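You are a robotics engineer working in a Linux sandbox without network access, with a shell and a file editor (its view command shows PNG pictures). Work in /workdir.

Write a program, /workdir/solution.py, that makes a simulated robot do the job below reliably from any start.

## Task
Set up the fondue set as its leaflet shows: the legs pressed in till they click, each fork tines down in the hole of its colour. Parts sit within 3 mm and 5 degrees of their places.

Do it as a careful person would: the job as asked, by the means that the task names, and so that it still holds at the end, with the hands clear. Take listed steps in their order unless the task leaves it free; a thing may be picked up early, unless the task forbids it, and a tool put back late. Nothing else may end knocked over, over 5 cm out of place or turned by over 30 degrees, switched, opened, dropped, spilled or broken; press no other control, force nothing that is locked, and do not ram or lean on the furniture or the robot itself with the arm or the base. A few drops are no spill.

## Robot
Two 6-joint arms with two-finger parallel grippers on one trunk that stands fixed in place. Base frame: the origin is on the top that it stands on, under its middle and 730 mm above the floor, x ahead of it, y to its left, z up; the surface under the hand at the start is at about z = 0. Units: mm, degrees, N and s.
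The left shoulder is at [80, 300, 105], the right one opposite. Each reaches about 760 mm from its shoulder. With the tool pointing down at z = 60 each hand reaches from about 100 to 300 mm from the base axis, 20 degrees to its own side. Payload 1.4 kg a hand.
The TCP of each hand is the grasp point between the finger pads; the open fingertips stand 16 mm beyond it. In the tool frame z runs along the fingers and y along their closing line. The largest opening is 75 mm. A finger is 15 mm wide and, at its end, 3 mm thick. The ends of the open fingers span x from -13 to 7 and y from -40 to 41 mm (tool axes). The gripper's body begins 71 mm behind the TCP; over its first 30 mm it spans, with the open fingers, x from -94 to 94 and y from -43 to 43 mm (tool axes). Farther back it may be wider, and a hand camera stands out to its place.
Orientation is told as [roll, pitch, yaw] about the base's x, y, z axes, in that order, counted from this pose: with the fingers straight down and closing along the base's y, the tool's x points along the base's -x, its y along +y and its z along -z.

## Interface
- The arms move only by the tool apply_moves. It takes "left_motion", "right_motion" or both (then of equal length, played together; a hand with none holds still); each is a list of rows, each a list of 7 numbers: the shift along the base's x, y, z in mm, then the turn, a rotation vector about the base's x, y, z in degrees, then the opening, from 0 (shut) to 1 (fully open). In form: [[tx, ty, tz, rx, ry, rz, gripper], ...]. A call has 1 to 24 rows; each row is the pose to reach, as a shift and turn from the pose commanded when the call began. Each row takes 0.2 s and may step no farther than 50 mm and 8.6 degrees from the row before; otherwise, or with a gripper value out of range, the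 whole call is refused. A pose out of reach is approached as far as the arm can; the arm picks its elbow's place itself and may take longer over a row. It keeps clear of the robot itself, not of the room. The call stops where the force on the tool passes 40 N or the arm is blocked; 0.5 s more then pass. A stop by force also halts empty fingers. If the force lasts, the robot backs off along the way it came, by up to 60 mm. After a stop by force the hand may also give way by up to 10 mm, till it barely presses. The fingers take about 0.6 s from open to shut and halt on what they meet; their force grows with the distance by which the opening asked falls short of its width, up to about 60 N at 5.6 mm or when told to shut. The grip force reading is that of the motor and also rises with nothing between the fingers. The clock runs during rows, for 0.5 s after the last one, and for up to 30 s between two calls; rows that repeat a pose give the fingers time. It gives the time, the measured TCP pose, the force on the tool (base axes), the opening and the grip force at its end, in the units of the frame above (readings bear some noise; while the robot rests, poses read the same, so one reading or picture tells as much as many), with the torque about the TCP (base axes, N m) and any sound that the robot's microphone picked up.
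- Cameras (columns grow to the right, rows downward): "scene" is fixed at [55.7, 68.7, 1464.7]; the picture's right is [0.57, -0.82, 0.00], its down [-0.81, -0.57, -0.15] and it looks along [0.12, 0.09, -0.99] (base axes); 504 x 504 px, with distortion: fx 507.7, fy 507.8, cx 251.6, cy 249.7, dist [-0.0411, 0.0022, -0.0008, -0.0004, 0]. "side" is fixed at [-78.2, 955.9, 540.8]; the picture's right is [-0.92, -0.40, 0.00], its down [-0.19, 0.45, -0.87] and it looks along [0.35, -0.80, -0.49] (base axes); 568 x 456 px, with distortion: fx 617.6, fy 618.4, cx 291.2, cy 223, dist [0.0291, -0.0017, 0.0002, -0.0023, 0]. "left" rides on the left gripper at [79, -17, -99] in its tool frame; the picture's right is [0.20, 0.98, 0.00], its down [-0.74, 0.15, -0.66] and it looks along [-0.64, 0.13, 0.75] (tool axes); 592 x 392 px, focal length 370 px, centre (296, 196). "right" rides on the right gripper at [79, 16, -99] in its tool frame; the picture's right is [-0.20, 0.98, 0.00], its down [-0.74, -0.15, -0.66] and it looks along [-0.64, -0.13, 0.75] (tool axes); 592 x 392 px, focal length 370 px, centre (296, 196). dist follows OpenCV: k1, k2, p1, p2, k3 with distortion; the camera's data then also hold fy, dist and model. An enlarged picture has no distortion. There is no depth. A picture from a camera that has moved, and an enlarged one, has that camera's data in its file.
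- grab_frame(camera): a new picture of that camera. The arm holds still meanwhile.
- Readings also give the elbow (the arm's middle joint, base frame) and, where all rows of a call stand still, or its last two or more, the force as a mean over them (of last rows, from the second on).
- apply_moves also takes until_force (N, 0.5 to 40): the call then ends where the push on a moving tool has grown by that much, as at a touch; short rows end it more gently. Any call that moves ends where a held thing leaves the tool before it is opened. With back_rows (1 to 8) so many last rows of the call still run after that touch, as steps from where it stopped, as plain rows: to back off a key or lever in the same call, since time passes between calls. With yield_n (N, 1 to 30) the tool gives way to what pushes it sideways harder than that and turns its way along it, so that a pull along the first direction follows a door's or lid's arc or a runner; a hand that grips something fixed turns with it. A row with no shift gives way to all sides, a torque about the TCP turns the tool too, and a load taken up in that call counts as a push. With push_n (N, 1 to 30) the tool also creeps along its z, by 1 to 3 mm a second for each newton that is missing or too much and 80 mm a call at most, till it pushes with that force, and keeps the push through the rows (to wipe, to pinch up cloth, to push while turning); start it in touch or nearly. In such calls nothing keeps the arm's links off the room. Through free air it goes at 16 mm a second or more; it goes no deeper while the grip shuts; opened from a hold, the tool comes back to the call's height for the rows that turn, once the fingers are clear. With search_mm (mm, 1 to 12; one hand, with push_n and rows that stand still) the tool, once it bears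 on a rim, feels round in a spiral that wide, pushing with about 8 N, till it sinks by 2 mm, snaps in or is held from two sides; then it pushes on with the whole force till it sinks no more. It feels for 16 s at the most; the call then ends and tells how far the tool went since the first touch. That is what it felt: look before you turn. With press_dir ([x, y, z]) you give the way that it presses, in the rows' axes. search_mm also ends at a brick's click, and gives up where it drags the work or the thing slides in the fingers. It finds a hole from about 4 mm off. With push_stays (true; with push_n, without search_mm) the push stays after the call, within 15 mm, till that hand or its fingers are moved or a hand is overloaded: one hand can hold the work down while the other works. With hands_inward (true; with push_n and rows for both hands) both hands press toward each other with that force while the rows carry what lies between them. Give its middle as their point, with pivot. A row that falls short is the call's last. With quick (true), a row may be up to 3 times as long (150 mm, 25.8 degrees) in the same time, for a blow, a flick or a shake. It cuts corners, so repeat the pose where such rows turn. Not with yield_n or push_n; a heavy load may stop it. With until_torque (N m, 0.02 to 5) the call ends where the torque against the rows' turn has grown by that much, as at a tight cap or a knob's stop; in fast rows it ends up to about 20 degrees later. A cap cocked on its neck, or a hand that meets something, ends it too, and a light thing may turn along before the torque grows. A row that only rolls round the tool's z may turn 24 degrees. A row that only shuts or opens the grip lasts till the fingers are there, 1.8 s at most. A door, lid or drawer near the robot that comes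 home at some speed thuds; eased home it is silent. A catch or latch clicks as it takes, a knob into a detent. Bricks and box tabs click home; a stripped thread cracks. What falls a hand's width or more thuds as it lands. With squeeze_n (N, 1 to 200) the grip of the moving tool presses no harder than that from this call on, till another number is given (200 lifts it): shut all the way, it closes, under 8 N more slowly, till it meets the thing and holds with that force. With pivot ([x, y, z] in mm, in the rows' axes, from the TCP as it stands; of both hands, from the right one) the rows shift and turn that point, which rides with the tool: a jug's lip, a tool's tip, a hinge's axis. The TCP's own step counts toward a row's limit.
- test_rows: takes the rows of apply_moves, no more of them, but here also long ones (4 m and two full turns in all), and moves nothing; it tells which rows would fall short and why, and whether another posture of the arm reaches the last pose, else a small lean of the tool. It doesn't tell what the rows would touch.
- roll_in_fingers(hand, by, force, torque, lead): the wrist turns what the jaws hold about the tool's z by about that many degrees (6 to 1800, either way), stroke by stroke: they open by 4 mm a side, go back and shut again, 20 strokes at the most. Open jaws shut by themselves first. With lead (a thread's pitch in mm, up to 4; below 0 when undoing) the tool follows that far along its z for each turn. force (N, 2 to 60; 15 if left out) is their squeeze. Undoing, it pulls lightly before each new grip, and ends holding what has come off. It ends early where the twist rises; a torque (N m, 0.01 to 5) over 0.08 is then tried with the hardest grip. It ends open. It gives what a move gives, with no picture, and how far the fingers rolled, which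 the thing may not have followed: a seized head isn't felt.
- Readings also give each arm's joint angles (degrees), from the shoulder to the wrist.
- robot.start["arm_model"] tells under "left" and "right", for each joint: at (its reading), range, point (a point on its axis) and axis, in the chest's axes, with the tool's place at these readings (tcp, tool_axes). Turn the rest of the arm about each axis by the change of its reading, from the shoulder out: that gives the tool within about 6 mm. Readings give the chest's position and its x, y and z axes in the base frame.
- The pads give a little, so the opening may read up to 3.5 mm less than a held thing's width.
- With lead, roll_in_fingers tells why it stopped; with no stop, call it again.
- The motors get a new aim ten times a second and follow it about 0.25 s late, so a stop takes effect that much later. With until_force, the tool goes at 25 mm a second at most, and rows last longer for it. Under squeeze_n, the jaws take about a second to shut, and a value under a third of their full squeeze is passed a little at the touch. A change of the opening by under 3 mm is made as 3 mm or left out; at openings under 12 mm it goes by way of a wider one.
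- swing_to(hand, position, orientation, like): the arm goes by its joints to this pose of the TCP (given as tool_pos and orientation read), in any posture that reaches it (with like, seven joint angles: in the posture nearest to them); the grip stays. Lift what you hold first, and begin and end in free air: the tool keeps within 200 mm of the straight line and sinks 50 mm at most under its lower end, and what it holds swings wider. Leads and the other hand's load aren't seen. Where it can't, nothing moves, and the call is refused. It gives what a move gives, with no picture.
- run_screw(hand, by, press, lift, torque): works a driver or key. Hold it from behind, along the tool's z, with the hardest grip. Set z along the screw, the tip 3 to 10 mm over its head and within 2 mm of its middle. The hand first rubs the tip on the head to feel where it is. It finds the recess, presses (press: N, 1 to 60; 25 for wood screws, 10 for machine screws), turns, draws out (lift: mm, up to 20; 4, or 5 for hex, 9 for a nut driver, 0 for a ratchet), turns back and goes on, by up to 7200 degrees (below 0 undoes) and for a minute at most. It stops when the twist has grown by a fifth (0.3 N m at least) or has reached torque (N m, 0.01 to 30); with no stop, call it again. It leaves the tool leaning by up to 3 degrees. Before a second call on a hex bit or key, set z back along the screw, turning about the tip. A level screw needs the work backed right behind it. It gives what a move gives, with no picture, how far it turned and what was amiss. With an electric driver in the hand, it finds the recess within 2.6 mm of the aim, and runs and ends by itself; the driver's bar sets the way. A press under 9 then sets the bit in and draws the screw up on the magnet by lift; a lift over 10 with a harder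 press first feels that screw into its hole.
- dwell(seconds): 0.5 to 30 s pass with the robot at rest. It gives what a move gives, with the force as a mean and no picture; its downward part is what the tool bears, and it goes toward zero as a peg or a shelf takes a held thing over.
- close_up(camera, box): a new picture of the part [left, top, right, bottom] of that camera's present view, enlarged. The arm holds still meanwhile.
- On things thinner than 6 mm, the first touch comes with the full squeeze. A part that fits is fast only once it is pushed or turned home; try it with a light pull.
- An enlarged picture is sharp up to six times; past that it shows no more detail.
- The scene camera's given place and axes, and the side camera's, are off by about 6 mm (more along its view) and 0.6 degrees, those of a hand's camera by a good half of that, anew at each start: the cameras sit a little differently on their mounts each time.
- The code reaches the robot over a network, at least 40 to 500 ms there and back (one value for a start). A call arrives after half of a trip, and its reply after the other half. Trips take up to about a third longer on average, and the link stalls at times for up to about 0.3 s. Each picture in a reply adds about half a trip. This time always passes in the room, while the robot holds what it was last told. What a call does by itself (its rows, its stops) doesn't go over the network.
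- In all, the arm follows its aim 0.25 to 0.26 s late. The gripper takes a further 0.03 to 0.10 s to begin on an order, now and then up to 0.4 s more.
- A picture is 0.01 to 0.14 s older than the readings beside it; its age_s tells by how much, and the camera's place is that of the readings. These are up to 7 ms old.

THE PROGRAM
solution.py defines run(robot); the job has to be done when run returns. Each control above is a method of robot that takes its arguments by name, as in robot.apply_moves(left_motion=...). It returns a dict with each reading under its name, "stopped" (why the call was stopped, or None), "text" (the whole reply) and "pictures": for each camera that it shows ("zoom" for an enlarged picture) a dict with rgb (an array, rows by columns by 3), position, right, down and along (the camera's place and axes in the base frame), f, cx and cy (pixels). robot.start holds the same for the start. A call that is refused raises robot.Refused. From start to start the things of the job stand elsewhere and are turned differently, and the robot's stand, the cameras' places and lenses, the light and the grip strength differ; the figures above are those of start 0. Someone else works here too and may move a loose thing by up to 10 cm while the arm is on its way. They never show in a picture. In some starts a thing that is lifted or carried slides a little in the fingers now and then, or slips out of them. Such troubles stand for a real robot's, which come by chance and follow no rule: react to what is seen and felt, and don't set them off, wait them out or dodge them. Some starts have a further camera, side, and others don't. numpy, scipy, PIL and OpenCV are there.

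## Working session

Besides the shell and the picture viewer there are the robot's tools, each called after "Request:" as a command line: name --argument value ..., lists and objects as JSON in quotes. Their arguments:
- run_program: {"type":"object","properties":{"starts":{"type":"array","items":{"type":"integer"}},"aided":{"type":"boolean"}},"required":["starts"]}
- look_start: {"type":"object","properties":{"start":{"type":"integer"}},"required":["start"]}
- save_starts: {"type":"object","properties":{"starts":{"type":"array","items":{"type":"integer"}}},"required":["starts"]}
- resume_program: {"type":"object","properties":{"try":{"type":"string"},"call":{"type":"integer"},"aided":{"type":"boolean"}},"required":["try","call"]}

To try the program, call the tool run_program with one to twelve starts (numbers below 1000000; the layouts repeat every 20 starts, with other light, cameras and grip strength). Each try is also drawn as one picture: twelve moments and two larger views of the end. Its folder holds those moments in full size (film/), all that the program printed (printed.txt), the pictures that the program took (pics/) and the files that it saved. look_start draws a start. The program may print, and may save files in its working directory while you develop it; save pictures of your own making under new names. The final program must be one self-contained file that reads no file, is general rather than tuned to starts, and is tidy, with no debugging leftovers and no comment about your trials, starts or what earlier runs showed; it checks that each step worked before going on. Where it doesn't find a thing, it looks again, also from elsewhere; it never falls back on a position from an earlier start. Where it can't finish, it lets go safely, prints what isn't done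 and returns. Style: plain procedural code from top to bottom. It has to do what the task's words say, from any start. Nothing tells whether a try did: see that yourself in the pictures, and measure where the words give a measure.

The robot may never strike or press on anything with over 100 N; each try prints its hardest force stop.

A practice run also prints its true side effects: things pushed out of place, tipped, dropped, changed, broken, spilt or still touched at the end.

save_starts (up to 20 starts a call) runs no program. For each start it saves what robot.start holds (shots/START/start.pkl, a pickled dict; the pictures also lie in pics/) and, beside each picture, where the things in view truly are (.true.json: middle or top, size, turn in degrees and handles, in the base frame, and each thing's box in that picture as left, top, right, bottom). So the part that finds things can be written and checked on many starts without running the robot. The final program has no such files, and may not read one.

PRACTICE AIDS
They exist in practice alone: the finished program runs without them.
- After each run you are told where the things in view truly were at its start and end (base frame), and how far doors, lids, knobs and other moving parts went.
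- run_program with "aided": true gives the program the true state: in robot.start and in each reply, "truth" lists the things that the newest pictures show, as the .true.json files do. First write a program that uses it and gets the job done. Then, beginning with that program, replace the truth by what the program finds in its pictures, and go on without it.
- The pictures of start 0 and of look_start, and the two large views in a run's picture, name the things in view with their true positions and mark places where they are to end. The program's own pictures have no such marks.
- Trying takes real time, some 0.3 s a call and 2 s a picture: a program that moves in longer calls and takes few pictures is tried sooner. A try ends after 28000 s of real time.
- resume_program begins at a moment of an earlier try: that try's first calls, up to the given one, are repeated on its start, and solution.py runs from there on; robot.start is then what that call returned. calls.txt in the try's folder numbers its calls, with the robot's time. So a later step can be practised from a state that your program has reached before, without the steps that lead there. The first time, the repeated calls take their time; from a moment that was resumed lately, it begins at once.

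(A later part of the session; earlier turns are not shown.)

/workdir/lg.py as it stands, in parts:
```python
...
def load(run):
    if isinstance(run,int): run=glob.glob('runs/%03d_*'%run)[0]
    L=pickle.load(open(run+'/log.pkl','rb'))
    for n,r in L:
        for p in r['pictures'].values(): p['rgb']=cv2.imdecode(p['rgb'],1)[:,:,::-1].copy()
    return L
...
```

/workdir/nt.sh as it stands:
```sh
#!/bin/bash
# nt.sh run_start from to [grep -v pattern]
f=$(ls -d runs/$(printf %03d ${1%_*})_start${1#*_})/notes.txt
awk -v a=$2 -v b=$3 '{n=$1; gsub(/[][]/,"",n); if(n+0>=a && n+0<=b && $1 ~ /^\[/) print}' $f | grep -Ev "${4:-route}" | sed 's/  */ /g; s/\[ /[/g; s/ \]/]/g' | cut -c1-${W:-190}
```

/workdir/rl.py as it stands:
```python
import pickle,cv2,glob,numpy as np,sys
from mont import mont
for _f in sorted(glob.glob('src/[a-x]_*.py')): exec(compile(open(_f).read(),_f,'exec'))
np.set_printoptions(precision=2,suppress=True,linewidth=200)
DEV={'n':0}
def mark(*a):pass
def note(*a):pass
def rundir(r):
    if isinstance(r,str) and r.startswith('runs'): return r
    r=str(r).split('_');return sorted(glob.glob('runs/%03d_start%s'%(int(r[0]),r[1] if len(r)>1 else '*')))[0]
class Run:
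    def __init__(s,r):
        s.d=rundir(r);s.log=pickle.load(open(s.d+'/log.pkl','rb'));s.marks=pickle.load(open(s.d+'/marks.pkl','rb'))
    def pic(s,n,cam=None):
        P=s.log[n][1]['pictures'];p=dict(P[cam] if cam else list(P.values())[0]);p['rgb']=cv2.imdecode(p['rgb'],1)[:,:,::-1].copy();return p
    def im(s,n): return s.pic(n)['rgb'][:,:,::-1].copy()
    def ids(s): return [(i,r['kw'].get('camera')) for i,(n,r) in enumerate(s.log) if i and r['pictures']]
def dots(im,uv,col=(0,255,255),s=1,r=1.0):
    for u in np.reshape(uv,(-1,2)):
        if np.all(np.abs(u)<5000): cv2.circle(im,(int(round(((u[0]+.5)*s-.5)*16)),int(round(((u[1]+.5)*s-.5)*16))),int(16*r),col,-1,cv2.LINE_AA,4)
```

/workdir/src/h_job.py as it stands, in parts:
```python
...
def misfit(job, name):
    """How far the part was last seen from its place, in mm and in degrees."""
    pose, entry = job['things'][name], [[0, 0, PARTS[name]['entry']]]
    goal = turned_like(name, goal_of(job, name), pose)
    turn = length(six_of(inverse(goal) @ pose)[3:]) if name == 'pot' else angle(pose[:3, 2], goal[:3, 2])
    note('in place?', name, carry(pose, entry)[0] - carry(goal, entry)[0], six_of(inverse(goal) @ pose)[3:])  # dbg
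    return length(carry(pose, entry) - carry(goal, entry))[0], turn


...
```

Request:
run_program --starts '[42,43,44,46,48,51,55,57]' --aided true

```text
start 42: the program ran to its end; ended at 1829 s after 982 calls; force stops 0; side effects: none; picture: runs/015_start42/film.png
truly, at the start (base frame, mm): burner cup middle [249.0, 325.0, 24.0], turned 17.0 degrees; fuel tin middle [115.0, 147.0, 15.0], turned -111.0 degrees; burner lid middle [240.0, 149.0, 25.0], turned -105.0 degrees; pot ring middle [425.0, -5.0, 16.0], turned -90.0 degrees; fondue pot middle [327.0, 472.0, 41.0], turned 20.0 degrees; fondue fork middle [261.0, -19.0, 27.0], turned -90.0 degrees; fondue fork middle [261.0, 65.0, 27.0], turned -90.0 degrees; fondue fork middle [261.0, -61.0, 27.0], turned -90.0 degrees; fondue fork middle [261.0, 23.0, 27.0], turned -90.0 degrees; stand leg middle [185.0, 530.0, 60.0], turned -90.0 degrees; stand leg middle [185.0, 480.0, 60.0], turned -90.0 degrees; stand leg middle [185.0, 430.0, 60.0], turned -90.0 degrees; fondue base middle [384.0, 240.0, 45.0], turned -90.0 degrees; teal t-shirt middle [338.0, -211.0, 32.0], its own corners (two of the hem, then the upper outer ends) [[259.0, -215.0, 1.0], [331.0, -207.0, 1.0], [387.0, -309.0, 1.0], [283.0, -134.0, 1.0]], the middle of its top edge [422.0, -233.0, 5.0], 20% lying open; grey work board middle [320.0, 240.0, 16.0], turned -90.0 degrees; fondue set leaflet middle [595.0, 240.0, 133.0], turned -90.0 degrees
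truly, at the end (base frame, mm): burner cup middle [380.0, 264.0, 42.0], turned -1.0 degrees; fuel tin middle [379.0, 263.0, 47.0], turned -59.0 degrees; burner lid middle [381.0, 265.0, 64.0], turned -65.0 degrees; pot ring middle [379.0, 264.0, 116.0], turned -51.0 degrees; fondue pot middle [378.0, 264.0, 146.0], turned -92.0 degrees; fondue fork middle [426.0, 149.0, 120.0], turned 90.0 degrees; fondue fork middle [261.0, 65.0, 27.0], turned -90.0 degrees; fondue fork middle [261.0, -61.0, 27.0], turned -90.0 degrees; fondue fork middle [261.0, 23.0, 27.0], turned -90.0 degrees; stand leg middle [351.0, 215.0, 76.0], turned -168.0 degrees; stand leg middle [351.0, 315.0, 76.0], turned -146.0 degrees; stand leg middle [438.0, 265.0, 76.0], turned -137.0 degrees; teal t-shirt middle [338.0, -211.0, 32.0], its own corners (two of the hem, then the upper outer ends) [[259.0, -215.0, 1.0], [331.0, -207.0, 1.0], [387.0, -309.0, 1.0], [283.0, -134.0, 1.0]], the middle of its top edge [422.0, -233.0, 5.0], 20% lying open; grey work board middle [320.0, 240.0, 16.0], turned -90.0 degrees; fondue base middle [384.0, 240.0, 45.0], turned -90.0 degrees; fondue set leaflet middle [595.0, 240.0, 133.0], turned -90.0 degrees
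ok cup 83 211.6; ok tin 112 256.4; ok lid 143 302.5; ok leg 1 173 356.6; ok leg 2 205 415.2; leg 3: the leg 3 doesn't go in
ok leg 3 250 499.3; ok ring 279 553.3; ok pot 515 982.1; Stopped: the red fork couldn't be set in its place. Not done: red fork, yellow fork, green fork, blue fork.

start 43: the program ran to its end; ended at 1210 s after 631 calls; force stops 0; side effects: none; picture: runs/015_start43/film.png
truly, at the start (base frame, mm): burner cup middle [257.0, 403.0, 24.0], turned -167.0 degrees; fuel tin middle [215.0, 329.0, 25.0], turned -170.0 degrees; burner lid middle [168.0, 215.0, 25.0], turned 83.0 degrees; pot ring middle [425.0, 45.0, 16.0], turned -90.0 degrees; fondue pot middle [384.0, 548.0, 41.0], turned -127.0 degrees; fondue fork middle [261.0, 31.0, 27.0], turned -90.0 degrees; fondue fork middle [261.0, 115.0, 27.0], turned -90.0 degrees; fondue fork middle [261.0, -11.0, 27.0], turned -90.0 degrees; fondue fork middle [261.0, 73.0, 27.0], turned -90.0 degrees; stand leg middle [185.0, 580.0, 60.0], turned -90.0 degrees; stand leg middle [185.0, 530.0, 60.0], turned -90.0 degrees; stand leg middle [185.0, 480.0, 60.0], turned -90.0 degrees; fondue base middle [384.0, 290.0, 45.0], turned -90.0 degrees; grey work board middle [320.0, 290.0, 16.0], turned -90.0 degrees; teal t-shirt middle [338.0, -161.0, 32.0], its own corners (two of the hem, then the upper outer ends) [[259.0, -165.0, 1.0], [331.0, -157.0, 1.0], [387.0, -259.0, 1.0], [283.0, -84.0, 1.0]], the middle of its top edge [422.0, -183.0, 5.0], 20% lying open; fondue set leaflet middle [595.0, 290.0, 133.0], turned -90.0 degrees
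truly, at the end (base frame, mm): burner cup middle [380.0, 315.0, 42.0], turned 172.0 degrees; fuel tin middle [381.0, 315.0, 47.0], turned -160.0 degrees; burner lid middle [381.0, 315.0, 64.0], turned 105.0 degrees; pot ring middle [379.0, 315.0, 116.0], turned -54.0 degrees; fondue pot middle [381.0, 316.0, 146.0], turned -90.0 degrees; fondue fork middle [429.0, 200.0, 121.0], turned 94.0 degrees; fondue fork middle [401.0, 199.0, 121.0], turned 90.0 degrees; fondue fork middle [365.0, 199.0, 121.0], turned 90.0 degrees; fondue fork middle [321.0, 198.0, 121.0], turned 91.0 degrees; stand leg middle [351.0, 265.0, 76.0], turned -160.0 degrees; stand leg middle [438.0, 315.0, 76.0], turned -141.0 degrees; stand leg middle [351.0, 365.0, 76.0], turned -125.0 degrees; grey work board middle [320.0, 290.0, 16.0], turned -90.0 degrees; fondue base middle [384.0, 290.0, 45.0], turned -90.0 degrees; teal t-shirt middle [338.0, -161.0, 32.0], its own corners (two of the hem, then the upper outer ends) [[259.0, -165.0, 1.0], [331.0, -157.0, 1.0], [387.0, -259.0, 1.0], [283.0, -84.0, 1.0]], the middle of its top edge [422.0, -183.0, 5.0], 20% lying open; fondue set leaflet middle [595.0, 290.0, 133.0], turned -90.0 degrees
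ok cup 85 211.1; ok tin 131 282.5; ok lid 159 321.6; ok leg 1 189 369.8; ok leg 2 221 430.8; ok leg 3 251 488.4; ok ring 280 537.4; ok pot 350 663.6; ok red fork 386 737.2; ok yellow fork 482 921.2; ok green fork 524 1002.6; ok blue fork 630 1204.4; The fondue set is set up.

start 44: the program ran to its end; ended at 571 s after 294 calls; force stops 0; side effects: none; picture: runs/015_start44/film.png
truly, at the start (base frame, mm): burner cup middle [213.0, 187.0, 24.0], turned 11.0 degrees; fuel tin middle [92.0, 120.0, 15.0], turned -127.0 degrees; burner lid middle [244.0, 304.0, 25.0], turned 79.0 degrees; pot ring middle [425.0, 45.0, 16.0], turned -90.0 degrees; fondue pot middle [306.0, 531.0, 41.0], turned 58.0 degrees; fondue fork middle [261.0, 31.0, 27.0], turned -90.0 degrees; fondue fork middle [261.0, 115.0, 27.0], turned -90.0 degrees; fondue fork middle [261.0, -11.0, 27.0], turned -90.0 degrees; fondue fork middle [261.0, 73.0, 27.0], turned -90.0 degrees; stand leg middle [185.0, 580.0, 60.0], turned -90.0 degrees; stand leg middle [185.0, 530.0, 60.0], turned -90.0 degrees; stand leg middle [185.0, 480.0, 60.0], turned -90.0 degrees; fondue base middle [384.0, 290.0, 45.0], turned -90.0 degrees; grey work board middle [320.0, 290.0, 16.0], turned -90.0 degrees; teal t-shirt middle [338.0, -161.0, 32.0], its own corners (two of the hem, then the upper outer ends) [[259.0, -165.0, 1.0], [331.0, -157.0, 1.0], [387.0, -259.0, 1.0], [283.0, -84.0, 1.0]], the middle of its top edge [422.0, -183.0, 5.0], 20% lying open; fondue set leaflet middle [595.0, 290.0, 133.0], turned -90.0 degrees
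truly, at the end (base frame, mm): burner cup middle [379.0, 314.0, 42.0], turned 45.0 degrees; burner lid middle [378.0, 314.0, 64.0], turned 75.0 degrees; pot ring middle [425.0, 45.0, 16.0], turned -90.0 degrees; fondue pot middle [306.0, 531.0, 41.0], turned 58.0 degrees; fondue fork middle [261.0, 31.0, 27.0], turned -90.0 degrees; fondue fork middle [261.0, 115.0, 27.0], turned -90.0 degrees; fondue fork middle [261.0, -11.0, 27.0], turned -90.0 degrees; fondue fork middle [261.0, 73.0, 27.0], turned -90.0 degrees; stand leg middle [351.0, 265.0, 76.0], turned -157.0 degrees; stand leg middle [351.0, 365.0, 76.0], turned -135.0 degrees; stand leg middle [438.0, 315.0, 76.0], turned -135.0 degrees; grey work board middle [320.0, 290.0, 16.0], turned -90.0 degrees; fondue base middle [384.0, 290.0, 45.0], turned -90.0 degrees; teal t-shirt middle [338.0, -161.0, 32.0], its own corners (two of the hem, then the upper outer ends) [[259.0, -165.0, 1.0], [331.0, -157.0, 1.0], [387.0, -259.0, 1.0], [283.0, -84.0, 1.0]], the middle of its top edge [422.0, -183.0, 5.0], 20% lying open; fondue set leaflet middle [595.0, 290.0, 133.0], turned -90.0 degrees; lid middle [615.0, -280.0, 167.0], turned -90.0 degrees
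ok cup 74 176.3; ok tin 105 221.7; ok lid 134 260.7; ok leg 1 158 298.3; ok leg 2 191 353.1; ok leg 3 223 414.9; ring: there is no way to bring the ring to its place
ring: there is no way to bring the ring to its place
ring: there is no way to bring the ring to its place
ring: there is no way to bring the ring to its place
ring: there is no way to bring the ring to its place
ring: there is no way to bring the ring to its place
ring: there is no way to bring the ring to its place
ring: there is no way to bring the ring to its place
ring: there is no way to bring the ring to its place
ring: there is no way to bring the ring to its place
ring: there is no way to bring the ring to its place
ring: there is no way to bring the ring to its place
ring: there is no way to bring the ring to its place
ring: there is no way to bring the ring to its place
Stopped: the ring couldn't be set in its place. Not done: ring, pot, red fork, yellow fork, green fork, blue fork.

start 46: the program ran to its end; ended at 659 s after 333 calls; force stops 0; side effects: none; picture: runs/015_start46/film.png
truly, at the start (base frame, mm): burner cup middle [285.0, 364.0, 24.0], turned 33.0 degrees; fuel tin middle [177.0, 161.0, 15.0], turned 54.0 degrees; burner lid middle [278.0, 265.0, 25.0], turned 146.0 degrees; pot ring middle [475.0, -5.0, 16.0], turned -90.0 degrees; fondue pot middle [415.0, 465.0, 41.0], turned 0.0 degrees; fondue fork middle [311.0, -19.0, 27.0], turned -90.0 degrees; fondue fork middle [311.0, 65.0, 27.0], turned -90.0 degrees; fondue fork middle [311.0, -61.0, 27.0], turned -90.0 degrees; fondue fork middle [311.0, 23.0, 27.0], turned -90.0 degrees; stand leg middle [235.0, 530.0, 60.0], turned -90.0 degrees; stand leg middle [235.0, 480.0, 60.0], turned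 -90.0 degrees; stand leg middle [235.0, 430.0, 60.0], turned -90.0 degrees; fondue base middle [434.0, 240.0, 45.0], turned -90.0 degrees; teal t-shirt middle [388.0, -211.0, 32.0], its own corners (two of the hem, then the upper outer ends) [[309.0, -215.0, 1.0], [381.0, -207.0, 1.0], [437.0, -309.0, 1.0], [333.0, -134.0, 1.0]], the middle of its top edge [472.0, -233.0, 5.0], 20% lying open; grey work board middle [370.0, 240.0, 16.0], turned -90.0 degrees; fondue set leaflet middle [645.0, 240.0, 133.0], turned -90.0 degrees
truly, at the end (base frame, mm): burner cup middle [430.0, 265.0, 42.0], turned 4.0 degrees; fuel tin middle [431.0, 265.0, 47.0], turned 100.0 degrees; burner lid middle [430.0, 266.0, 64.0], turned 145.0 degrees; pot ring middle [475.0, -5.0, 16.0], turned -90.0 degrees; fondue pot middle [415.0, 465.0, 41.0], turned 0.0 degrees; fondue fork middle [311.0, -19.0, 27.0], turned -90.0 degrees; fondue fork middle [311.0, 65.0, 27.0], turned -90.0 degrees; fondue fork middle [311.0, -61.0, 27.0], turned -90.0 degrees; fondue fork middle [311.0, 23.0, 27.0], turned -90.0 degrees; stand leg middle [401.0, 315.0, 76.0], turned -143.0 degrees; stand leg middle [488.0, 265.0, 76.0], turned -147.0 degrees; stand leg middle [401.0, 215.0, 76.0], turned -161.0 degrees; grey work board middle [370.0, 240.0, 16.0], turned -90.0 degrees; teal t-shirt middle [388.0, -211.0, 32.0], its own corners (two of the hem, then the upper outer ends) [[309.0, -215.0, 1.0], [381.0, -207.0, 1.0], [437.0, -309.0, 1.0], [333.0, -134.0, 1.0]], the middle of its top edge [472.0, -233.0, 5.0], 20% lying open; fondue base middle [434.0, 240.0, 45.0], turned -90.0 degrees; fondue set leaflet middle [645.0, 240.0, 133.0], turned -90.0 degrees
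ok cup 76 190.1; ok tin 104 233.7; ok lid 136 278.7; ok leg 1 166 330.1; ok leg 2 200 390.9; leg 3: the leg 3 doesn't go in
leg 3: the leg 3 doesn't click
ok leg 3 262 496.1; ring: a pose is out of reach
ring: a pose is out of reach
ring: a pose is out of reach
ring: a pose is out of reach
ring: a pose is out of reach
ring: a pose is out of reach
ring: a pose is out of reach
ring: a pose is out of reach
ring: a pose is out of reach
ring: a pose is out of reach
ring: a pose is out of reach
ring: a pose is out of reach
ring: a pose is out of reach
ring: a pose is out of reach
Stopped: the ring couldn't be set in its place. Not done: ring, pot, red fork, yellow fork, green fork, blue fork.

start 48: the program ran to its end; ended at 1374 s after 715 calls; force stops 0; side effects: none; picture: runs/015_start48/film.png
truly, at the start (base frame, mm): burner cup middle [170.0, 76.0, 14.0], turned -19.0 degrees; fuel tin middle [164.0, 156.0, 15.0], turned -108.0 degrees; burner lid middle [280.0, 160.0, 25.0], turned -155.0 degrees; pot ring middle [475.0, -5.0, 16.0], turned -90.0 degrees; fondue pot middle [395.0, 501.0, 41.0], turned 151.0 degrees; fondue fork middle [311.0, -19.0, 27.0], turned -90.0 degrees; fondue fork middle [311.0, 65.0, 27.0], turned -90.0 degrees; fondue fork middle [311.0, -61.0, 27.0], turned -90.0 degrees; fondue fork middle [311.0, 23.0, 27.0], turned -90.0 degrees; stand leg middle [235.0, 530.0, 60.0], turned -90.0 degrees; stand leg middle [235.0, 480.0, 60.0], turned -90.0 degrees; stand leg middle [235.0, 430.0, 60.0], turned -90.0 degrees; fondue base middle [434.0, 240.0, 45.0], turned -90.0 degrees; grey work board middle [370.0, 240.0, 16.0], turned -90.0 degrees; teal t-shirt middle [388.0, -211.0, 32.0], its own corners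 (two of the hem, then the upper outer ends) [[309.0, -215.0, 1.0], [381.0, -207.0, 1.0], [437.0, -309.0, 1.0], [333.0, -134.0, 1.0]], the middle of its top edge [472.0, -233.0, 5.0], 20% lying open; fondue set leaflet middle [645.0, 240.0, 133.0], turned -90.0 degrees
truly, at the end (base frame, mm): burner cup middle [429.0, 265.0, 42.0], turned 35.0 degrees; fuel tin middle [431.0, 264.0, 47.0], turned -60.0 degrees; burner lid middle [430.0, 265.0, 64.0], turned -130.0 degrees; pot ring middle [430.0, 264.0, 116.0], turned -58.0 degrees; fondue pot middle [430.0, 266.0, 146.0], turned 86.0 degrees; fondue fork middle [487.0, 148.0, 121.0], turned 90.0 degrees; fondue fork middle [440.0, 147.0, 120.0], turned 90.0 degrees; fondue fork middle [406.0, 146.0, 121.0], turned 90.0 degrees; fondue fork middle [379.0, 148.0, 121.0], turned 90.0 degrees; stand leg middle [401.0, 215.0, 76.0], turned -153.0 degrees; stand leg middle [488.0, 265.0, 76.0], turned -151.0 degrees; stand leg middle [401.0, 315.0, 76.0], turned -125.0 degrees; grey work board middle [370.0, 240.0, 16.0], turned -90.0 degrees; teal t-shirt middle [388.0, -211.0, 32.0], its own corners (two of the hem, then the upper outer ends) [[309.0, -215.0, 1.0], [381.0, -207.0, 1.0], [437.0, -309.0, 1.0], [333.0, -134.0, 1.0]], the middle of its top edge [472.0, -233.0, 5.0], 20% lying open; fondue base middle [434.0, 240.0, 45.0], turned -90.0 degrees; fondue set leaflet middle [645.0, 240.0, 133.0], turned -90.0 degrees
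ok cup 75 190.2; ok tin 104 234.9; ok lid 131 274.2; ok leg 1 157 313.0; ok leg 2 187 366.3; ok leg 3 218 423.5; ring: the ring is no longer where it was
ok ring 255 494.3; ok pot 292 564.3; ok red fork 363 704.2; ok yellow fork 563 1073.0; green fork: the green fork doesn't go down
ok green fork 646 1234.8; ok blue fork 714 1368.1; The fondue set is set up.

start 51: the program ran to its end; ended at 465 s after 217 calls; force stops 0; side effects: none; picture: runs/015_start51/film.png
truly, at the start (base frame, mm): burner cup middle [296.0, -36.0, 24.0], turned -169.0 degrees; fuel tin middle [157.0, -262.0, 15.0], turned -141.0 degrees; burner lid middle [300.0, -129.0, 25.0], turned 101.0 degrees; pot ring middle [514.0, -444.0, 16.0], turned 85.0 degrees; fondue pot middle [346.0, 127.0, 41.0], turned -9.0 degrees; fondue fork middle [311.0, -419.0, 27.0], turned -90.0 degrees; fondue fork middle [311.0, -335.0, 27.0], turned -90.0 degrees; fondue fork middle [311.0, -461.0, 27.0], turned -90.0 degrees; fondue fork middle [311.0, -377.0, 27.0], turned -90.0 degrees; stand leg middle [235.0, 130.0, 60.0], turned -90.0 degrees; stand leg middle [235.0, 80.0, 60.0], turned -90.0 degrees; stand leg middle [235.0, 30.0, 60.0], turned -90.0 degrees; red napkin middle [365.0, 348.0, 17.0], its own corners [[344.0, 452.0, 1.0], [272.0, 335.0, 5.0], [356.0, 204.0, 26.0], [467.0, 404.0, 1.0]], 35% lying open; fondue base middle [434.0, -160.0, 45.0], turned -90.0 degrees; grey work board middle [370.0, -160.0, 16.0], turned -90.0 degrees; lid middle [665.0, 260.0, 167.0], turned -90.0 degrees
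truly, at the end (base frame, mm): burner cup middle [430.0, -135.0, 42.0], turned 172.0 degrees; fuel tin middle [429.0, -134.0, 47.0], turned -178.0 degrees; burner lid middle [429.0, -135.0, 64.0], turned 81.0 degrees; pot ring middle [514.0, -444.0, 16.0], turned 85.0 degrees; fondue pot middle [346.0, 127.0, 41.0], turned -9.0 degrees; fondue fork middle [311.0, -419.0, 27.0], turned -90.0 degrees; fondue fork middle [311.0, -335.0, 27.0], turned -90.0 degrees; fondue fork middle [311.0, -461.0, 27.0], turned -90.0 degrees; fondue fork middle [311.0, -377.0, 27.0], turned -90.0 degrees; stand leg middle [235.0, 130.0, 60.0], turned -90.0 degrees; stand leg middle [235.0, 80.0, 60.0], turned -90.0 degrees; stand leg middle [235.0, 30.0, 60.0], turned -90.0 degrees; red napkin middle [365.0, 348.0, 17.0], its own corners [[344.0, 452.0, 1.0], [272.0, 335.0, 5.0], [356.0, 204.0, 26.0], [467.0, 404.0, 1.0]], 35% lying open; grey work board middle [370.0, -160.0, 16.0], turned -90.0 degrees; fondue base middle [434.0, -160.0, 45.0], turned -90.0 degrees; teal t-shirt middle [388.0, -611.0, 32.0], its own corners (two of the hem, then the upper outer ends) [[309.0, -615.0, 1.0], [381.0, -607.0, 1.0], [437.0, -709.0, 1.0], [333.0, -534.0, 1.0]], the middle of its top edge [472.0, -633.0, 5.0], 20% lying open
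ok cup 76 191.6; ok tin 106 240.7; ok lid 153 324.8; leg 1: a pose is out of reach
leg 1: a pose is out of reach
leg 1: a pose is out of reach
leg 1: a pose is out of reach
leg 1: a pose is out of reach
leg 1: a pose is out of reach
leg 1: a pose is out of reach
leg 1: a pose is out of reach
leg 1: a pose is out of reach
leg 1: a pose is out of reach
leg 1: a pose is out of reach
leg 1: a pose is out of reach
leg 1: a pose is out of reach
leg 1: a pose is out of reach
Stopped: the leg 1 couldn't be set in its place. Not done: leg 1, leg 2, leg 3, ring, pot, red fork, yellow fork, green fork, blue fork.

start 55: the program ran to its end; ended at 1040 s after 506 calls; force stops 0; side effects: none; picture: runs/015_start55/film.png
truly, at the start (base frame, mm): burner cup middle [228.0, 415.0, 24.0], turned 135.0 degrees; fuel tin middle [220.0, 295.0, 25.0], turned -90.0 degrees; burner lid middle [147.0, 200.0, 23.0], turned 59.0 degrees; pot ring middle [425.0, 45.0, 16.0], turned -90.0 degrees; fondue pot middle [393.0, 534.0, 41.0], turned 14.0 degrees; fondue fork middle [261.0, 31.0, 27.0], turned -90.0 degrees; fondue fork middle [261.0, 115.0, 27.0], turned -90.0 degrees; fondue fork middle [261.0, -11.0, 27.0], turned -90.0 degrees; fondue fork middle [261.0, 73.0, 27.0], turned -90.0 degrees; stand leg middle [185.0, 580.0, 60.0], turned -90.0 degrees; stand leg middle [185.0, 530.0, 60.0], turned -90.0 degrees; stand leg middle [185.0, 480.0, 60.0], turned -90.0 degrees; fondue base middle [384.0, 290.0, 45.0], turned -90.0 degrees; grey work board middle [320.0, 290.0, 16.0], turned -90.0 degrees; teal t-shirt middle [338.0, -161.0, 32.0], its own corners (two of the hem, then the upper outer ends) [[259.0, -165.0, 1.0], [331.0, -157.0, 1.0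], [387.0, -259.0, 1.0], [283.0, -84.0, 1.0]], the middle of its top edge [422.0, -183.0, 5.0], 20% lying open; fondue set leaflet middle [595.0, 290.0, 133.0], turned -90.0 degrees
truly, at the end (base frame, mm): burner cup middle [380.0, 314.0, 42.0], turned 105.0 degrees; fuel tin middle [380.0, 313.0, 47.0], turned -88.0 degrees; burner lid middle [380.0, 315.0, 64.0], turned 85.0 degrees; pot ring middle [380.0, 316.0, 116.0], turned -54.0 degrees; fondue pot middle [380.0, 315.0, 146.0], turned -94.0 degrees; fondue fork middle [439.0, 199.0, 121.0], turned 90.0 degrees; fondue fork middle [398.0, 198.0, 121.0], turned 90.0 degrees; fondue fork middle [368.0, 197.0, 121.0], turned 90.0 degrees; fondue fork middle [331.0, 197.0, 121.0], turned 90.0 degrees; stand leg middle [351.0, 265.0, 76.0], turned -161.0 degrees; stand leg middle [351.0, 365.0, 76.0], turned -140.0 degrees; stand leg middle [438.0, 315.0, 76.0], turned -145.0 degrees; grey work board middle [320.0, 290.0, 16.0], turned -90.0 degrees; fondue base middle [384.0, 290.0, 45.0], turned -90.0 degrees; teal t-shirt middle [338.0, -161.0, 32.0], its own corners (two of the hem, then the upper outer ends) [[259.0, -165.0, 1.0], [331.0, -157.0, 1.0], [387.0, -259.0, 1.0], [283.0, -84.0, 1.0]], the middle of its top edge [422.0, -183.0, 5.0], 20% lying open; fondue set leaflet middle [595.0, 290.0, 133.0], turned -90.0 degrees
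ok cup 68 170.0; ok tin 96 215.7; ok lid 125 260.9; ok leg 1 156 318.0; ok leg 2 189 379.9; ok leg 3 221 444.5; ok ring 250 498.2; ok pot 288 572.2; ok red fork 325 654.8; ok yellow fork 365 742.5; ok green fork 436 889.8; ok blue fork 505 1034.3; The fondue set is set up.

start 57: the program ran to its end; ended at 554 s after 287 calls; force stops 0; side effects: none; picture: runs/015_start57/film.png
truly, at the start (base frame, mm): burner cup middle [271.0, 248.0, 24.0], turned 93.0 degrees; fuel tin middle [190.0, 148.0, 20.0], turned -95.0 degrees; burner lid middle [153.0, 61.0, 15.0], turned 152.0 degrees; pot ring middle [475.0, -5.0, 16.0], turned -90.0 degrees; fondue pot middle [410.0, 503.0, 41.0], turned -2.0 degrees; fondue fork middle [311.0, -19.0, 27.0], turned -90.0 degrees; fondue fork middle [311.0, 65.0, 27.0], turned -90.0 degrees; fondue fork middle [311.0, -61.0, 27.0], turned -90.0 degrees; fondue fork middle [311.0, 23.0, 27.0], turned -90.0 degrees; stand leg middle [235.0, 530.0, 60.0], turned -90.0 degrees; stand leg middle [235.0, 480.0, 60.0], turned -90.0 degrees; stand leg middle [235.0, 430.0, 60.0], turned -90.0 degrees; teal t-shirt middle [388.0, -211.0, 32.0], its own corners (two of the hem, then the upper outer ends) [[309.0, -215.0, 1.0], [381.0, -207.0, 1.0], [437.0, -309.0, 1.0], [333.0, -134.0, 1.0]], the middle of its top edge [472.0, -233.0, 5.0], 20% lying open; fondue base middle [434.0, 240.0, 45.0], turned -90.0 degrees; grey work board middle [370.0, 240.0, 16.0], turned -90.0 degrees; fondue set leaflet middle [645.0, 240.0, 133.0], turned -90.0 degrees
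truly, at the end (base frame, mm): burner cup middle [430.0, 266.0, 42.0], turned 105.0 degrees; fuel tin middle [431.0, 265.0, 47.0], turned -36.0 degrees; burner lid middle [430.0, 266.0, 64.0], turned -135.0 degrees; pot ring middle [475.0, -5.0, 16.0], turned -90.0 degrees; fondue pot middle [410.0, 503.0, 41.0], turned -2.0 degrees; fondue fork middle [311.0, -19.0, 27.0], turned -90.0 degrees; fondue fork middle [311.0, 65.0, 27.0], turned -90.0 degrees; fondue fork middle [311.0, -61.0, 27.0], turned -90.0 degrees; fondue fork middle [311.0, 23.0, 27.0], turned -90.0 degrees; stand leg middle [401.0, 215.0, 76.0], turned -155.0 degrees; stand leg middle [401.0, 315.0, 76.0], turned -134.0 degrees; stand leg middle [488.0, 265.0, 76.0], turned -123.0 degrees; grey work board middle [370.0, 240.0, 16.0], turned -90.0 degrees; teal t-shirt middle [388.0, -211.0, 32.0], its own corners (two of the hem, then the upper outer ends) [[309.0, -215.0, 1.0], [381.0, -207.0, 1.0], [437.0, -309.0, 1.0], [333.0, -134.0, 1.0]], the middle of its top edge [472.0, -233.0, 5.0], 20% lying open; fondue base middle [434.0, 240.0, 45.0], turned -90.0 degrees; fondue set leaflet middle [645.0, 240.0, 133.0], turned -90.0 degrees
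ok cup 68 155.2; ok tin 96 195.7; ok lid 123 236.1; ok leg 1 153 286.6; ok leg 2 185 344.5; ok leg 3 216 398.7; ring: a pose is out of reach
ring: a pose is out of reach
ring: a pose is out of reach
ring: a pose is out of reach
ring: a pose is out of reach
ring: a pose is out of reach
ring: a pose is out of reach
ring: a pose is out of reach
ring: a pose is out of reach
ring: a pose is out of reach
ring: a pose is out of reach
ring: a pose is out of reach
ring: a pose is out of reach
ring: a pose is out of reach
Stopped: the ring couldn't be set in its place. Not done: ring, pot, red fork, yellow fork, green fork, blue fork.
```

```bash
cd /workdir; for r in 42 43 48 55; do echo == $r; grep -hE "in place\? (pot|ring|.* fork)" runs/015_start$r/notes.txt | sed 's/  */ /g; s/\[ /[/g; s/in place? //' | awk '{s=$0; sub(/^[^ ]* [a-z ]*\[/,"",s); split(s,a," "); if (a[1]*a[1]+a[2]*a[2]<900) print}' | cut -c1-70 | head -${N:-16}; done; python3 - <<'E'
import pickle
for r in (42,43,48,55):
    log=pickle.load(open(f'/workdir/runs/015_start{r}/log.pkl','rb'));seen=[]
    for n,(k,x) in enumerate(log):
        if k in('grab_frame','close_up'):
            for t in x.get('truth',[]):
                if t['name']=='fondue fork' and 119<t['centre'][2]<123:
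                    e=(tuple(int(v) for v in t['centre']),t['tilt'])
                    if e not in seen: seen.append(e)
    print(r,seen[-14:])
E
```

```text
== 42
[279] ring [0.25 0.4 -0.36] [0.74 0.23 -0. ]
[316] pot [4.36 0.45 0.49] [0.05 -0.18 -5.25]
[350] pot [6.29 -0.1 -0.12] [-0.02 -0.59 -2.67]
[386] pot [4.79 0.58 0.49] [-0.03 -0.26 -1.11]
[419] pot [5.05 -2.34 -0.06] [0.07 -0.5 -2.84]
[452] pot [4.68 0.4 -0.53] [0.15 -0.65 -2.02]
[483] pot [5.3 -0.02 -0.12] [0.16 -0.55 -1.07]
[515] pot [2.43 -0.8 0.59] [0.01 -0.21 -2.42]
[553] red fork [17.32 -0.82 -0.67] [-1.39 2.97 0.16]
[586] red fork [5.51 -4.85 0.53] [1.32 -0.76 0.22]
[618] red fork [4.19 -2.77 1.95] [0.86 0.21 0.06]
[651] red fork [-1.28 -1.05 -1.6 ] [0.78 6.01 -0.05]
[686] red fork [-0.16 -3.39 0.7 ] [-1.23 7.64 -0.13]
[718] red fork [-1.47 2.77 0.03] [-2.08 6.83 -0.11]
[750] red fork [4.98 -2.66 1.29] [0.32 -0.71 0.12]
[781] red fork [3.09 -4.42 -3.52] [0.42 0.73 -0.12]
== 43
[280] ring [-0.24 -0.04 -0.38] [0.66 0.67 -0. ]
[317] pot [1.02 -3. -1.81] [-0.15 0.34 1.95]
[350] pot [1.93 -0.62 -1.51] [-0.32 0.39 -0.11]
[386] red fork [-2.52 0.77 -0.72] [1.67 4.04 -0.16]
[449] yellow fork [2.6 1.08 -1.53] [0.02 -2.24 0.01]
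[482] yellow fork [2.55 0.76 -1.16] [-0.06 -0.74 -0.02]
[524] green fork [2.58 0.94 -0.94] [0.05 -0.79 -0.27]
[562] blue fork [2.65 0.33 -1.44] [0.11 -1.44 -0.36]
[595] blue fork [-2.59 -0.93 -4.09] [-0.8 5.92 0.3 ]
[630] blue fork [-2.62 0.53 -1.1 ] [-0.17 3.65 0.26]
== 48
[255] ring [0.08 -0.71 0.46] [1.23 1.42 -0.02]
[292] pot [-0.48 1.82 0.17] [-0.6 0.49 -4.28]
[330] red fork [-3.3 -0.86 -4.45] [0.93 5.2 -0.07]
[363] red fork [2.49 -0.46 -0.45] [0.31 -1.04 0.07]
[402] yellow fork [3.15 -0.01 -1.35] [-0.12 -0.8 0.05]
[433] yellow fork [2.81 -0.16 -1.14] [-1. -1.06 0.08]
[466] yellow fork [-2.82 -0.77 -1.52] [0.42 6.77 0.02]
[499] yellow fork [3.2 -1.18 -1.25] [-0.07 -0.66 0.23]
[531] yellow fork [3.24 1.37 -1.14] [-0.16 -1.1 0.28]
[563] yellow fork [1.67 -0.81 -1.13] [-1.11 -0.13 0.03]
[615] green fork [-2.59 0.11 -1.63] [1.97 6.62 0.1 ]
[646] green fork [-2.68 -1.23 -0.22] [-0.64 4.46 -0.06]
[682] blue fork [-2.68 -0.72 -1.71] [0.33 6.71 -0.19]
[714] blue fork [2.42 -0.21 -1.09] [0.01 -0.28 -0.17]
== 55
[250] ring [0.75 0.64 -0.62] [0.38 0.5 -0. ]
[288] pot [-0.11 -1.07 -0.72] [-0.73 0.03 -0.76]
[325] red fork [2.4 0.66 -1.29] [0.09 -3.88 0.17]
[365] yellow fork [-0.07 0.32 -0.96] [0.03 -0.08 -0. ]
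[403] green fork [-3.51 0.17 -7.25] [0.6 5.68 -0. ]
[436] green fork [2.5 -0.76 -1.03] [-0.04 -4.59 0.47]
[473] blue fork [-2.4 -1.89 -1.55] [-1.76 4.66 -0.17]
[505] blue fork [2.72 -0.77 -0.81] [0.53 -3.82 -0.06]
42 [((438, 147, 121), 2), ((436, 148, 121), 0), ((437, 148, 121), 1), ((436, 148, 122), 0), ((426, 149, 121), 7), ((426, 147, 121), 7), ((435, 147, 121), 0), ((436, 147, 121), 0), ((426, 147, 120), 7), ((433, 148, 122), 1), ((430, 148, 121), 2), ((426, 150, 121), 7), ((426, 148, 120), 7), ((436, 148, 121), 1)]
43 [((429, 200, 121), 4), ((399, 199, 121), 0), ((402, 199, 121), 2), ((401, 199, 121), 1), ((365, 199, 121), 1), ((330, 198, 121), 2), ((327, 198, 122), 0), ((318, 196, 121), 7), ((326, 199, 122), 0), ((321, 198, 121), 4)]
48 [((450, 148, 121), 1), ((440, 148, 120), 7), ((450, 147, 121), 0), ((449, 149, 121), 0), ((452, 149, 121), 1), ((449, 147, 121), 0), ((450, 147, 121), 1), ((440, 147, 120), 7), ((404, 150, 121), 7), ((406, 146, 121), 4), ((378, 148, 121), 0), ((406, 146, 121), 5), ((368, 148, 120), 7), ((379, 148, 121), 0)]
55 [((434, 199, 122), 0), ((439, 199, 121), 4), ((398, 198, 122), 0), ((398, 198, 121), 0), ((363, 199, 122), 0), ((354, 199, 120), 7), ((368, 197, 121), 5), ((327, 198, 122), 0), ((320, 195, 121), 5), ((326, 198, 121), 0), ((331, 197, 121), 4)]
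```

View /workdir/runs/015_start55/film.png

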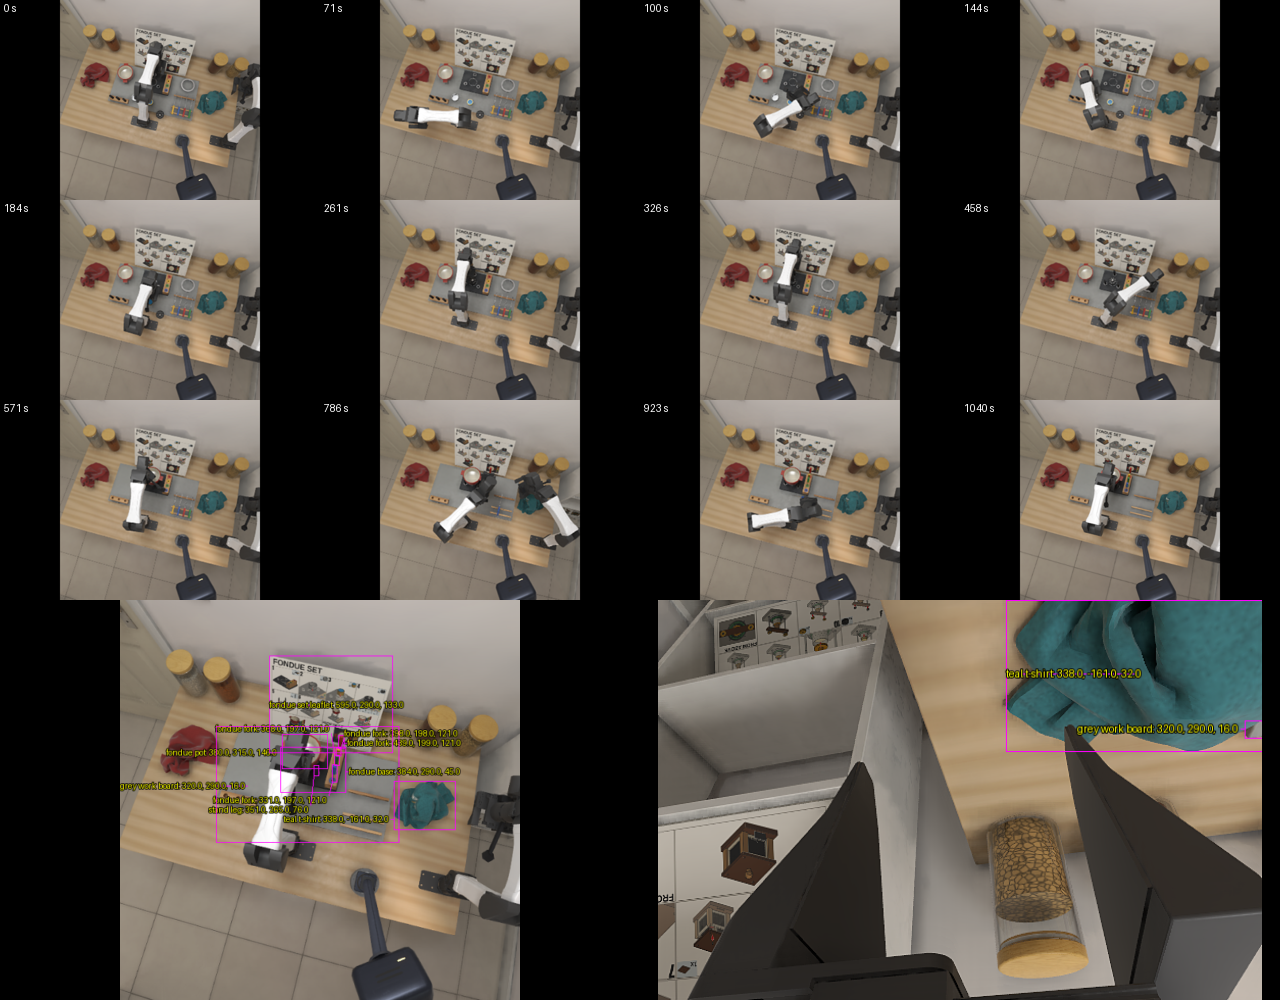

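```bash
cd /workdir && W=150 ./nt.sh 15_42 0 45 "route|play|leads|viewp"; W=150 ./nt.sh 15_42 283 317 "route|viewp|play right"; python3 show.py 15_42 3 0.8 292-316 551-553
```

```text
[12] base at 0.99 [406.83 273.58 0. 0. 0. -0.03]
[15] calibrate right [59. 47. 28. 79. 91. 1.] 0.95 [-23.25 0.06 11.45 0.72 -2.09 1.71]
[17] calibrate right [63. 4. 132. -23. 95. 106.] 0.95 [-1.23 -4.18 -3.39 -0.59 -0.4 -0.74]
[19] calibrate right [44. 39. 63. 44. 58. 92.] 0.98 [0.26 -1.81 -1.33 0.18 -0.02 0.07]
[19] fit [-0.58 -0.01 0.61 0.81 -0.98 1.73 27.61 5.66 0.44 -0.2 -0.16 -0. 1.47 -2.36 2.2 0.22 -0.01 -0.04] [0.12 0.18 0.09 0.18 0.07 0.28]
[23] calibrate left [12. 8. 88. 76. 90. 1.] 0.24 [-24.19 -17.4 -8.82 -3.81 4.2 4.13]
[26] calibrate left [70. -27. 148. 51. 158. -108.] 0.29 [-23.39 -14.13 -17.27 4.24 4.66 -3.92]
[30] calibrate left [-37. -22. 131. 54. 36. 97.] 0.94 [-27.99 -1.65 9.37 -1.86 0.46 2.42]
[32] calibrate left [-13. 10. 90. 83. 63. 112.] 0.92 [6.78 -5.73 -6.29 0.25 -1.11 1.37]
[34] calibrate left [12. -60. 155. 31. 90. 111.] 0.96 [2.15 1.17 2.03 0.2 0.1 0.44]
[37] calibrate left [44. -8. 115. 64. 123. -63.] 0.88 [-5.64 4.1 1.82 0.37 0.09 -0.38]
[39] calibrate left [18. -64. 158. 33. 96. -111.] 0.95 [1. 1.57 -0.24 0.12 0.39 0.21]
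[41] calibrate left [18. -12. 119. 55. 91. -108.] 0.93 [0.4 0.2 -0.18 -0.24 -0.48 0.32]
[43] calibrate left [-24. -24. 134. 51. 48. -107.] 0.76 [0.49 1.28 1.06 0.32 -0.12 0.01]
[283] part pot 2 0.75 0.76 [3.87 1.94 1.06 0.14 0.12 1.01] [355.48 484.24 11.06]
[283] in place? pot [-51.32 210.63 -103.94] [-0.05 -0.19 -69.82]
[283] grasp pot [0, 16] 0.90 0.88
[284] play left 6 565.90 at [400.67 449.82 129.37] lag [0.66 -0.03 -0.5] F [-3.6, -1.2, -2.5] w 26.40 0.00 
[285] part pot 1 0.68 0.68 [0.15 -1.25 -1.12 0.05 -0.02 0.] [355.78 482.89 9.94]
[286] play left 6 568.50 at [400.97 448.18 98.49] lag [0.79 -0.48 -0.26] F [0.6, 0.5, 0.4] w 26.40 0.00 
[287] part pot 1 0.63 0.60 [-1.01 -0.99 0.43 0.12 -0.16 -0.01] [354.93 482.03 10.37]
[288] play left 6 571.00 at [399.66 447.86 64.55] lag [0.47 0.19 0.3] F [1.7, 1.2, 1.7] w 26.40 0.10 
[289] play left 2 572.20 at [397.43 447.68 64.47] lag [-1.73 -0.01 0.1] F [1.7, -0.6, 3.9] w 7.40 58.00 
[290] play left 7 574.30 at [400.96 446.31 111.49] lag [1.83 -1.35 -2.78] F [-0.6, -0.1, -4.5] w 7.20 57.50 
[291] held pot near [0.02 -0.01 0.69 0.25 -0.02 -0.05] gain 1.23 0.54 [-1.59 -0.06 1.5 1.15 -1.02 -0.16]
[291] place pot 2 0.89 [406.83 273.58 115. 0. 0. -0.03]
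[292] play left 21 579.90 at [351.02 247.61 204.9] lag [-6.72 1.53 0.71] F [3.6, -0.4, -0.2] w 7.20 58.50 
[293] held pot near [-0.49 0.04 0.69 0.94 0.33 -0.19] gain 1.11 0.86 [-0.33 -0.01 0.78 1.22 0.87 -0.28]
[294] play left 5 582.30 at [357.2 245.46 190.36] lag [-0.57 -0.59 0.25] F [-3.3, 0.3, -6.9] w 7.20 58.10 
[294] bring 20 [-0.45 -1.03 20.11 -0.23 0.01 -0.25]
[295] held pot near [0.76 0.01 -0.44 -0.07 0.68 -0.04] gain 1.52 0.77 [-0.44 0.02 0.5 1.04 0.36 -0.24]
[297] base 0.94 [0.09 0.52 0.77 -0.11 -0.02 -0.19]
[300] base 0.87 [2.74 -1.95 -2.17 -0.34 -0.05 -0.22]
[300] part pot 2 0.36 0.43 [4.07 1.08 -0.58 0.83 0.86 -1.03] [402.84 276.15 132.67]
[301] play left 3 597.90 at [357.43 241.14 184.56] lag [-1.36 -1.4 -1.39] F [3.4, 0.5, -1.4] w 7.20 58.10 
[301] bring 15 [-1.67 -1.55 13.26 -0.11 0.37 -0.11]
[302] play left 2 599.00 at [358.52 242.5 184.93] lag [-0.26 0. -0.99] F [1.9, 0.0, -1.9] w 7.20 58.30 
[302] bring 15 [-0.39 0.07 13.94 -0.09 0.02 0.17]
[304] play left 4 600.80 at [358.03 243.25 176.12] lag [-0.77 0.77 0.19] F [0.2, -0.8, -3.0] w 7.20 58.30 
[304] bring 5 [-0.94 0.89 5.12 -0.02 0.08 0.17]
[305] play left 3 602.00 at [359.28 244.67 170.44] lag [0.46 2.21 1.47] F [0.0, -0.4, -2.3] w 7.20 58.50 
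[305] bring -2 [0.59 2.68 -0.11 0.43 -0.17 0.1]
[307] play left 2 603.40 at [358.89 246.06 170.65] lag [-0.4 1.4 0.2] F [2.1, -0.3, -2.4] w 7.20 57.40 
[308] play left 2 604.60 at [361.93 246.09 173.09] lag [2.6 1.5 2.7] F [-1.6, 0.5, -1.9] w 16.30 0.00 
[309] play left 6 606.50 at [364.98 245.21 215.46] lag [5.64 0.63 3.15] F [-3.1, 1.1, -2.5] w 16.30 0.10 
[312] play left 7 615.90 at [351.19 307.92 262.7] lag [0.35 0.39 0.93] F [-0.8, -1.3, -2.5] w 16.30 0.00 
[313] base 0.08 [0.26 -0.22 0.1 -0.01 0.01 0.02]
[314] play left 24 621.70 at [345.37 252.32 260.99] lag [0.15 0.83 0.01] F [-0.6, -0.2, 0.4] w 16.30 0.10 
[315] play left 4 623.20 at [358.23 249.26 267.41] lag [-0.27 1.44 -0.15] F [-1.2, -0.1, -1.9] w 16.30 0.10 
[316] base 0.00 [0. 0. 0. 0. 0. -0.]
[316] part pot 2 0.85 0.93 [3.8 -1.81 0.6 -0.38 0.01 -5.35] [411.23 274.04 115.49]
[316] in place? pot [4.36 0.45 0.49] [0.05 -0.18 -5.25]
[316] grasp pot [0, 33] 0.92 0.94
[317] play left 21 629.60 at [372.9 234.7 234.04] lag [1.2 0.8 -0.03] F [-1.6, 1.6, -3.1] w 26.20 0.10 
[293, 295, 297, 300, 303, 306, 313, 316, 553]
```

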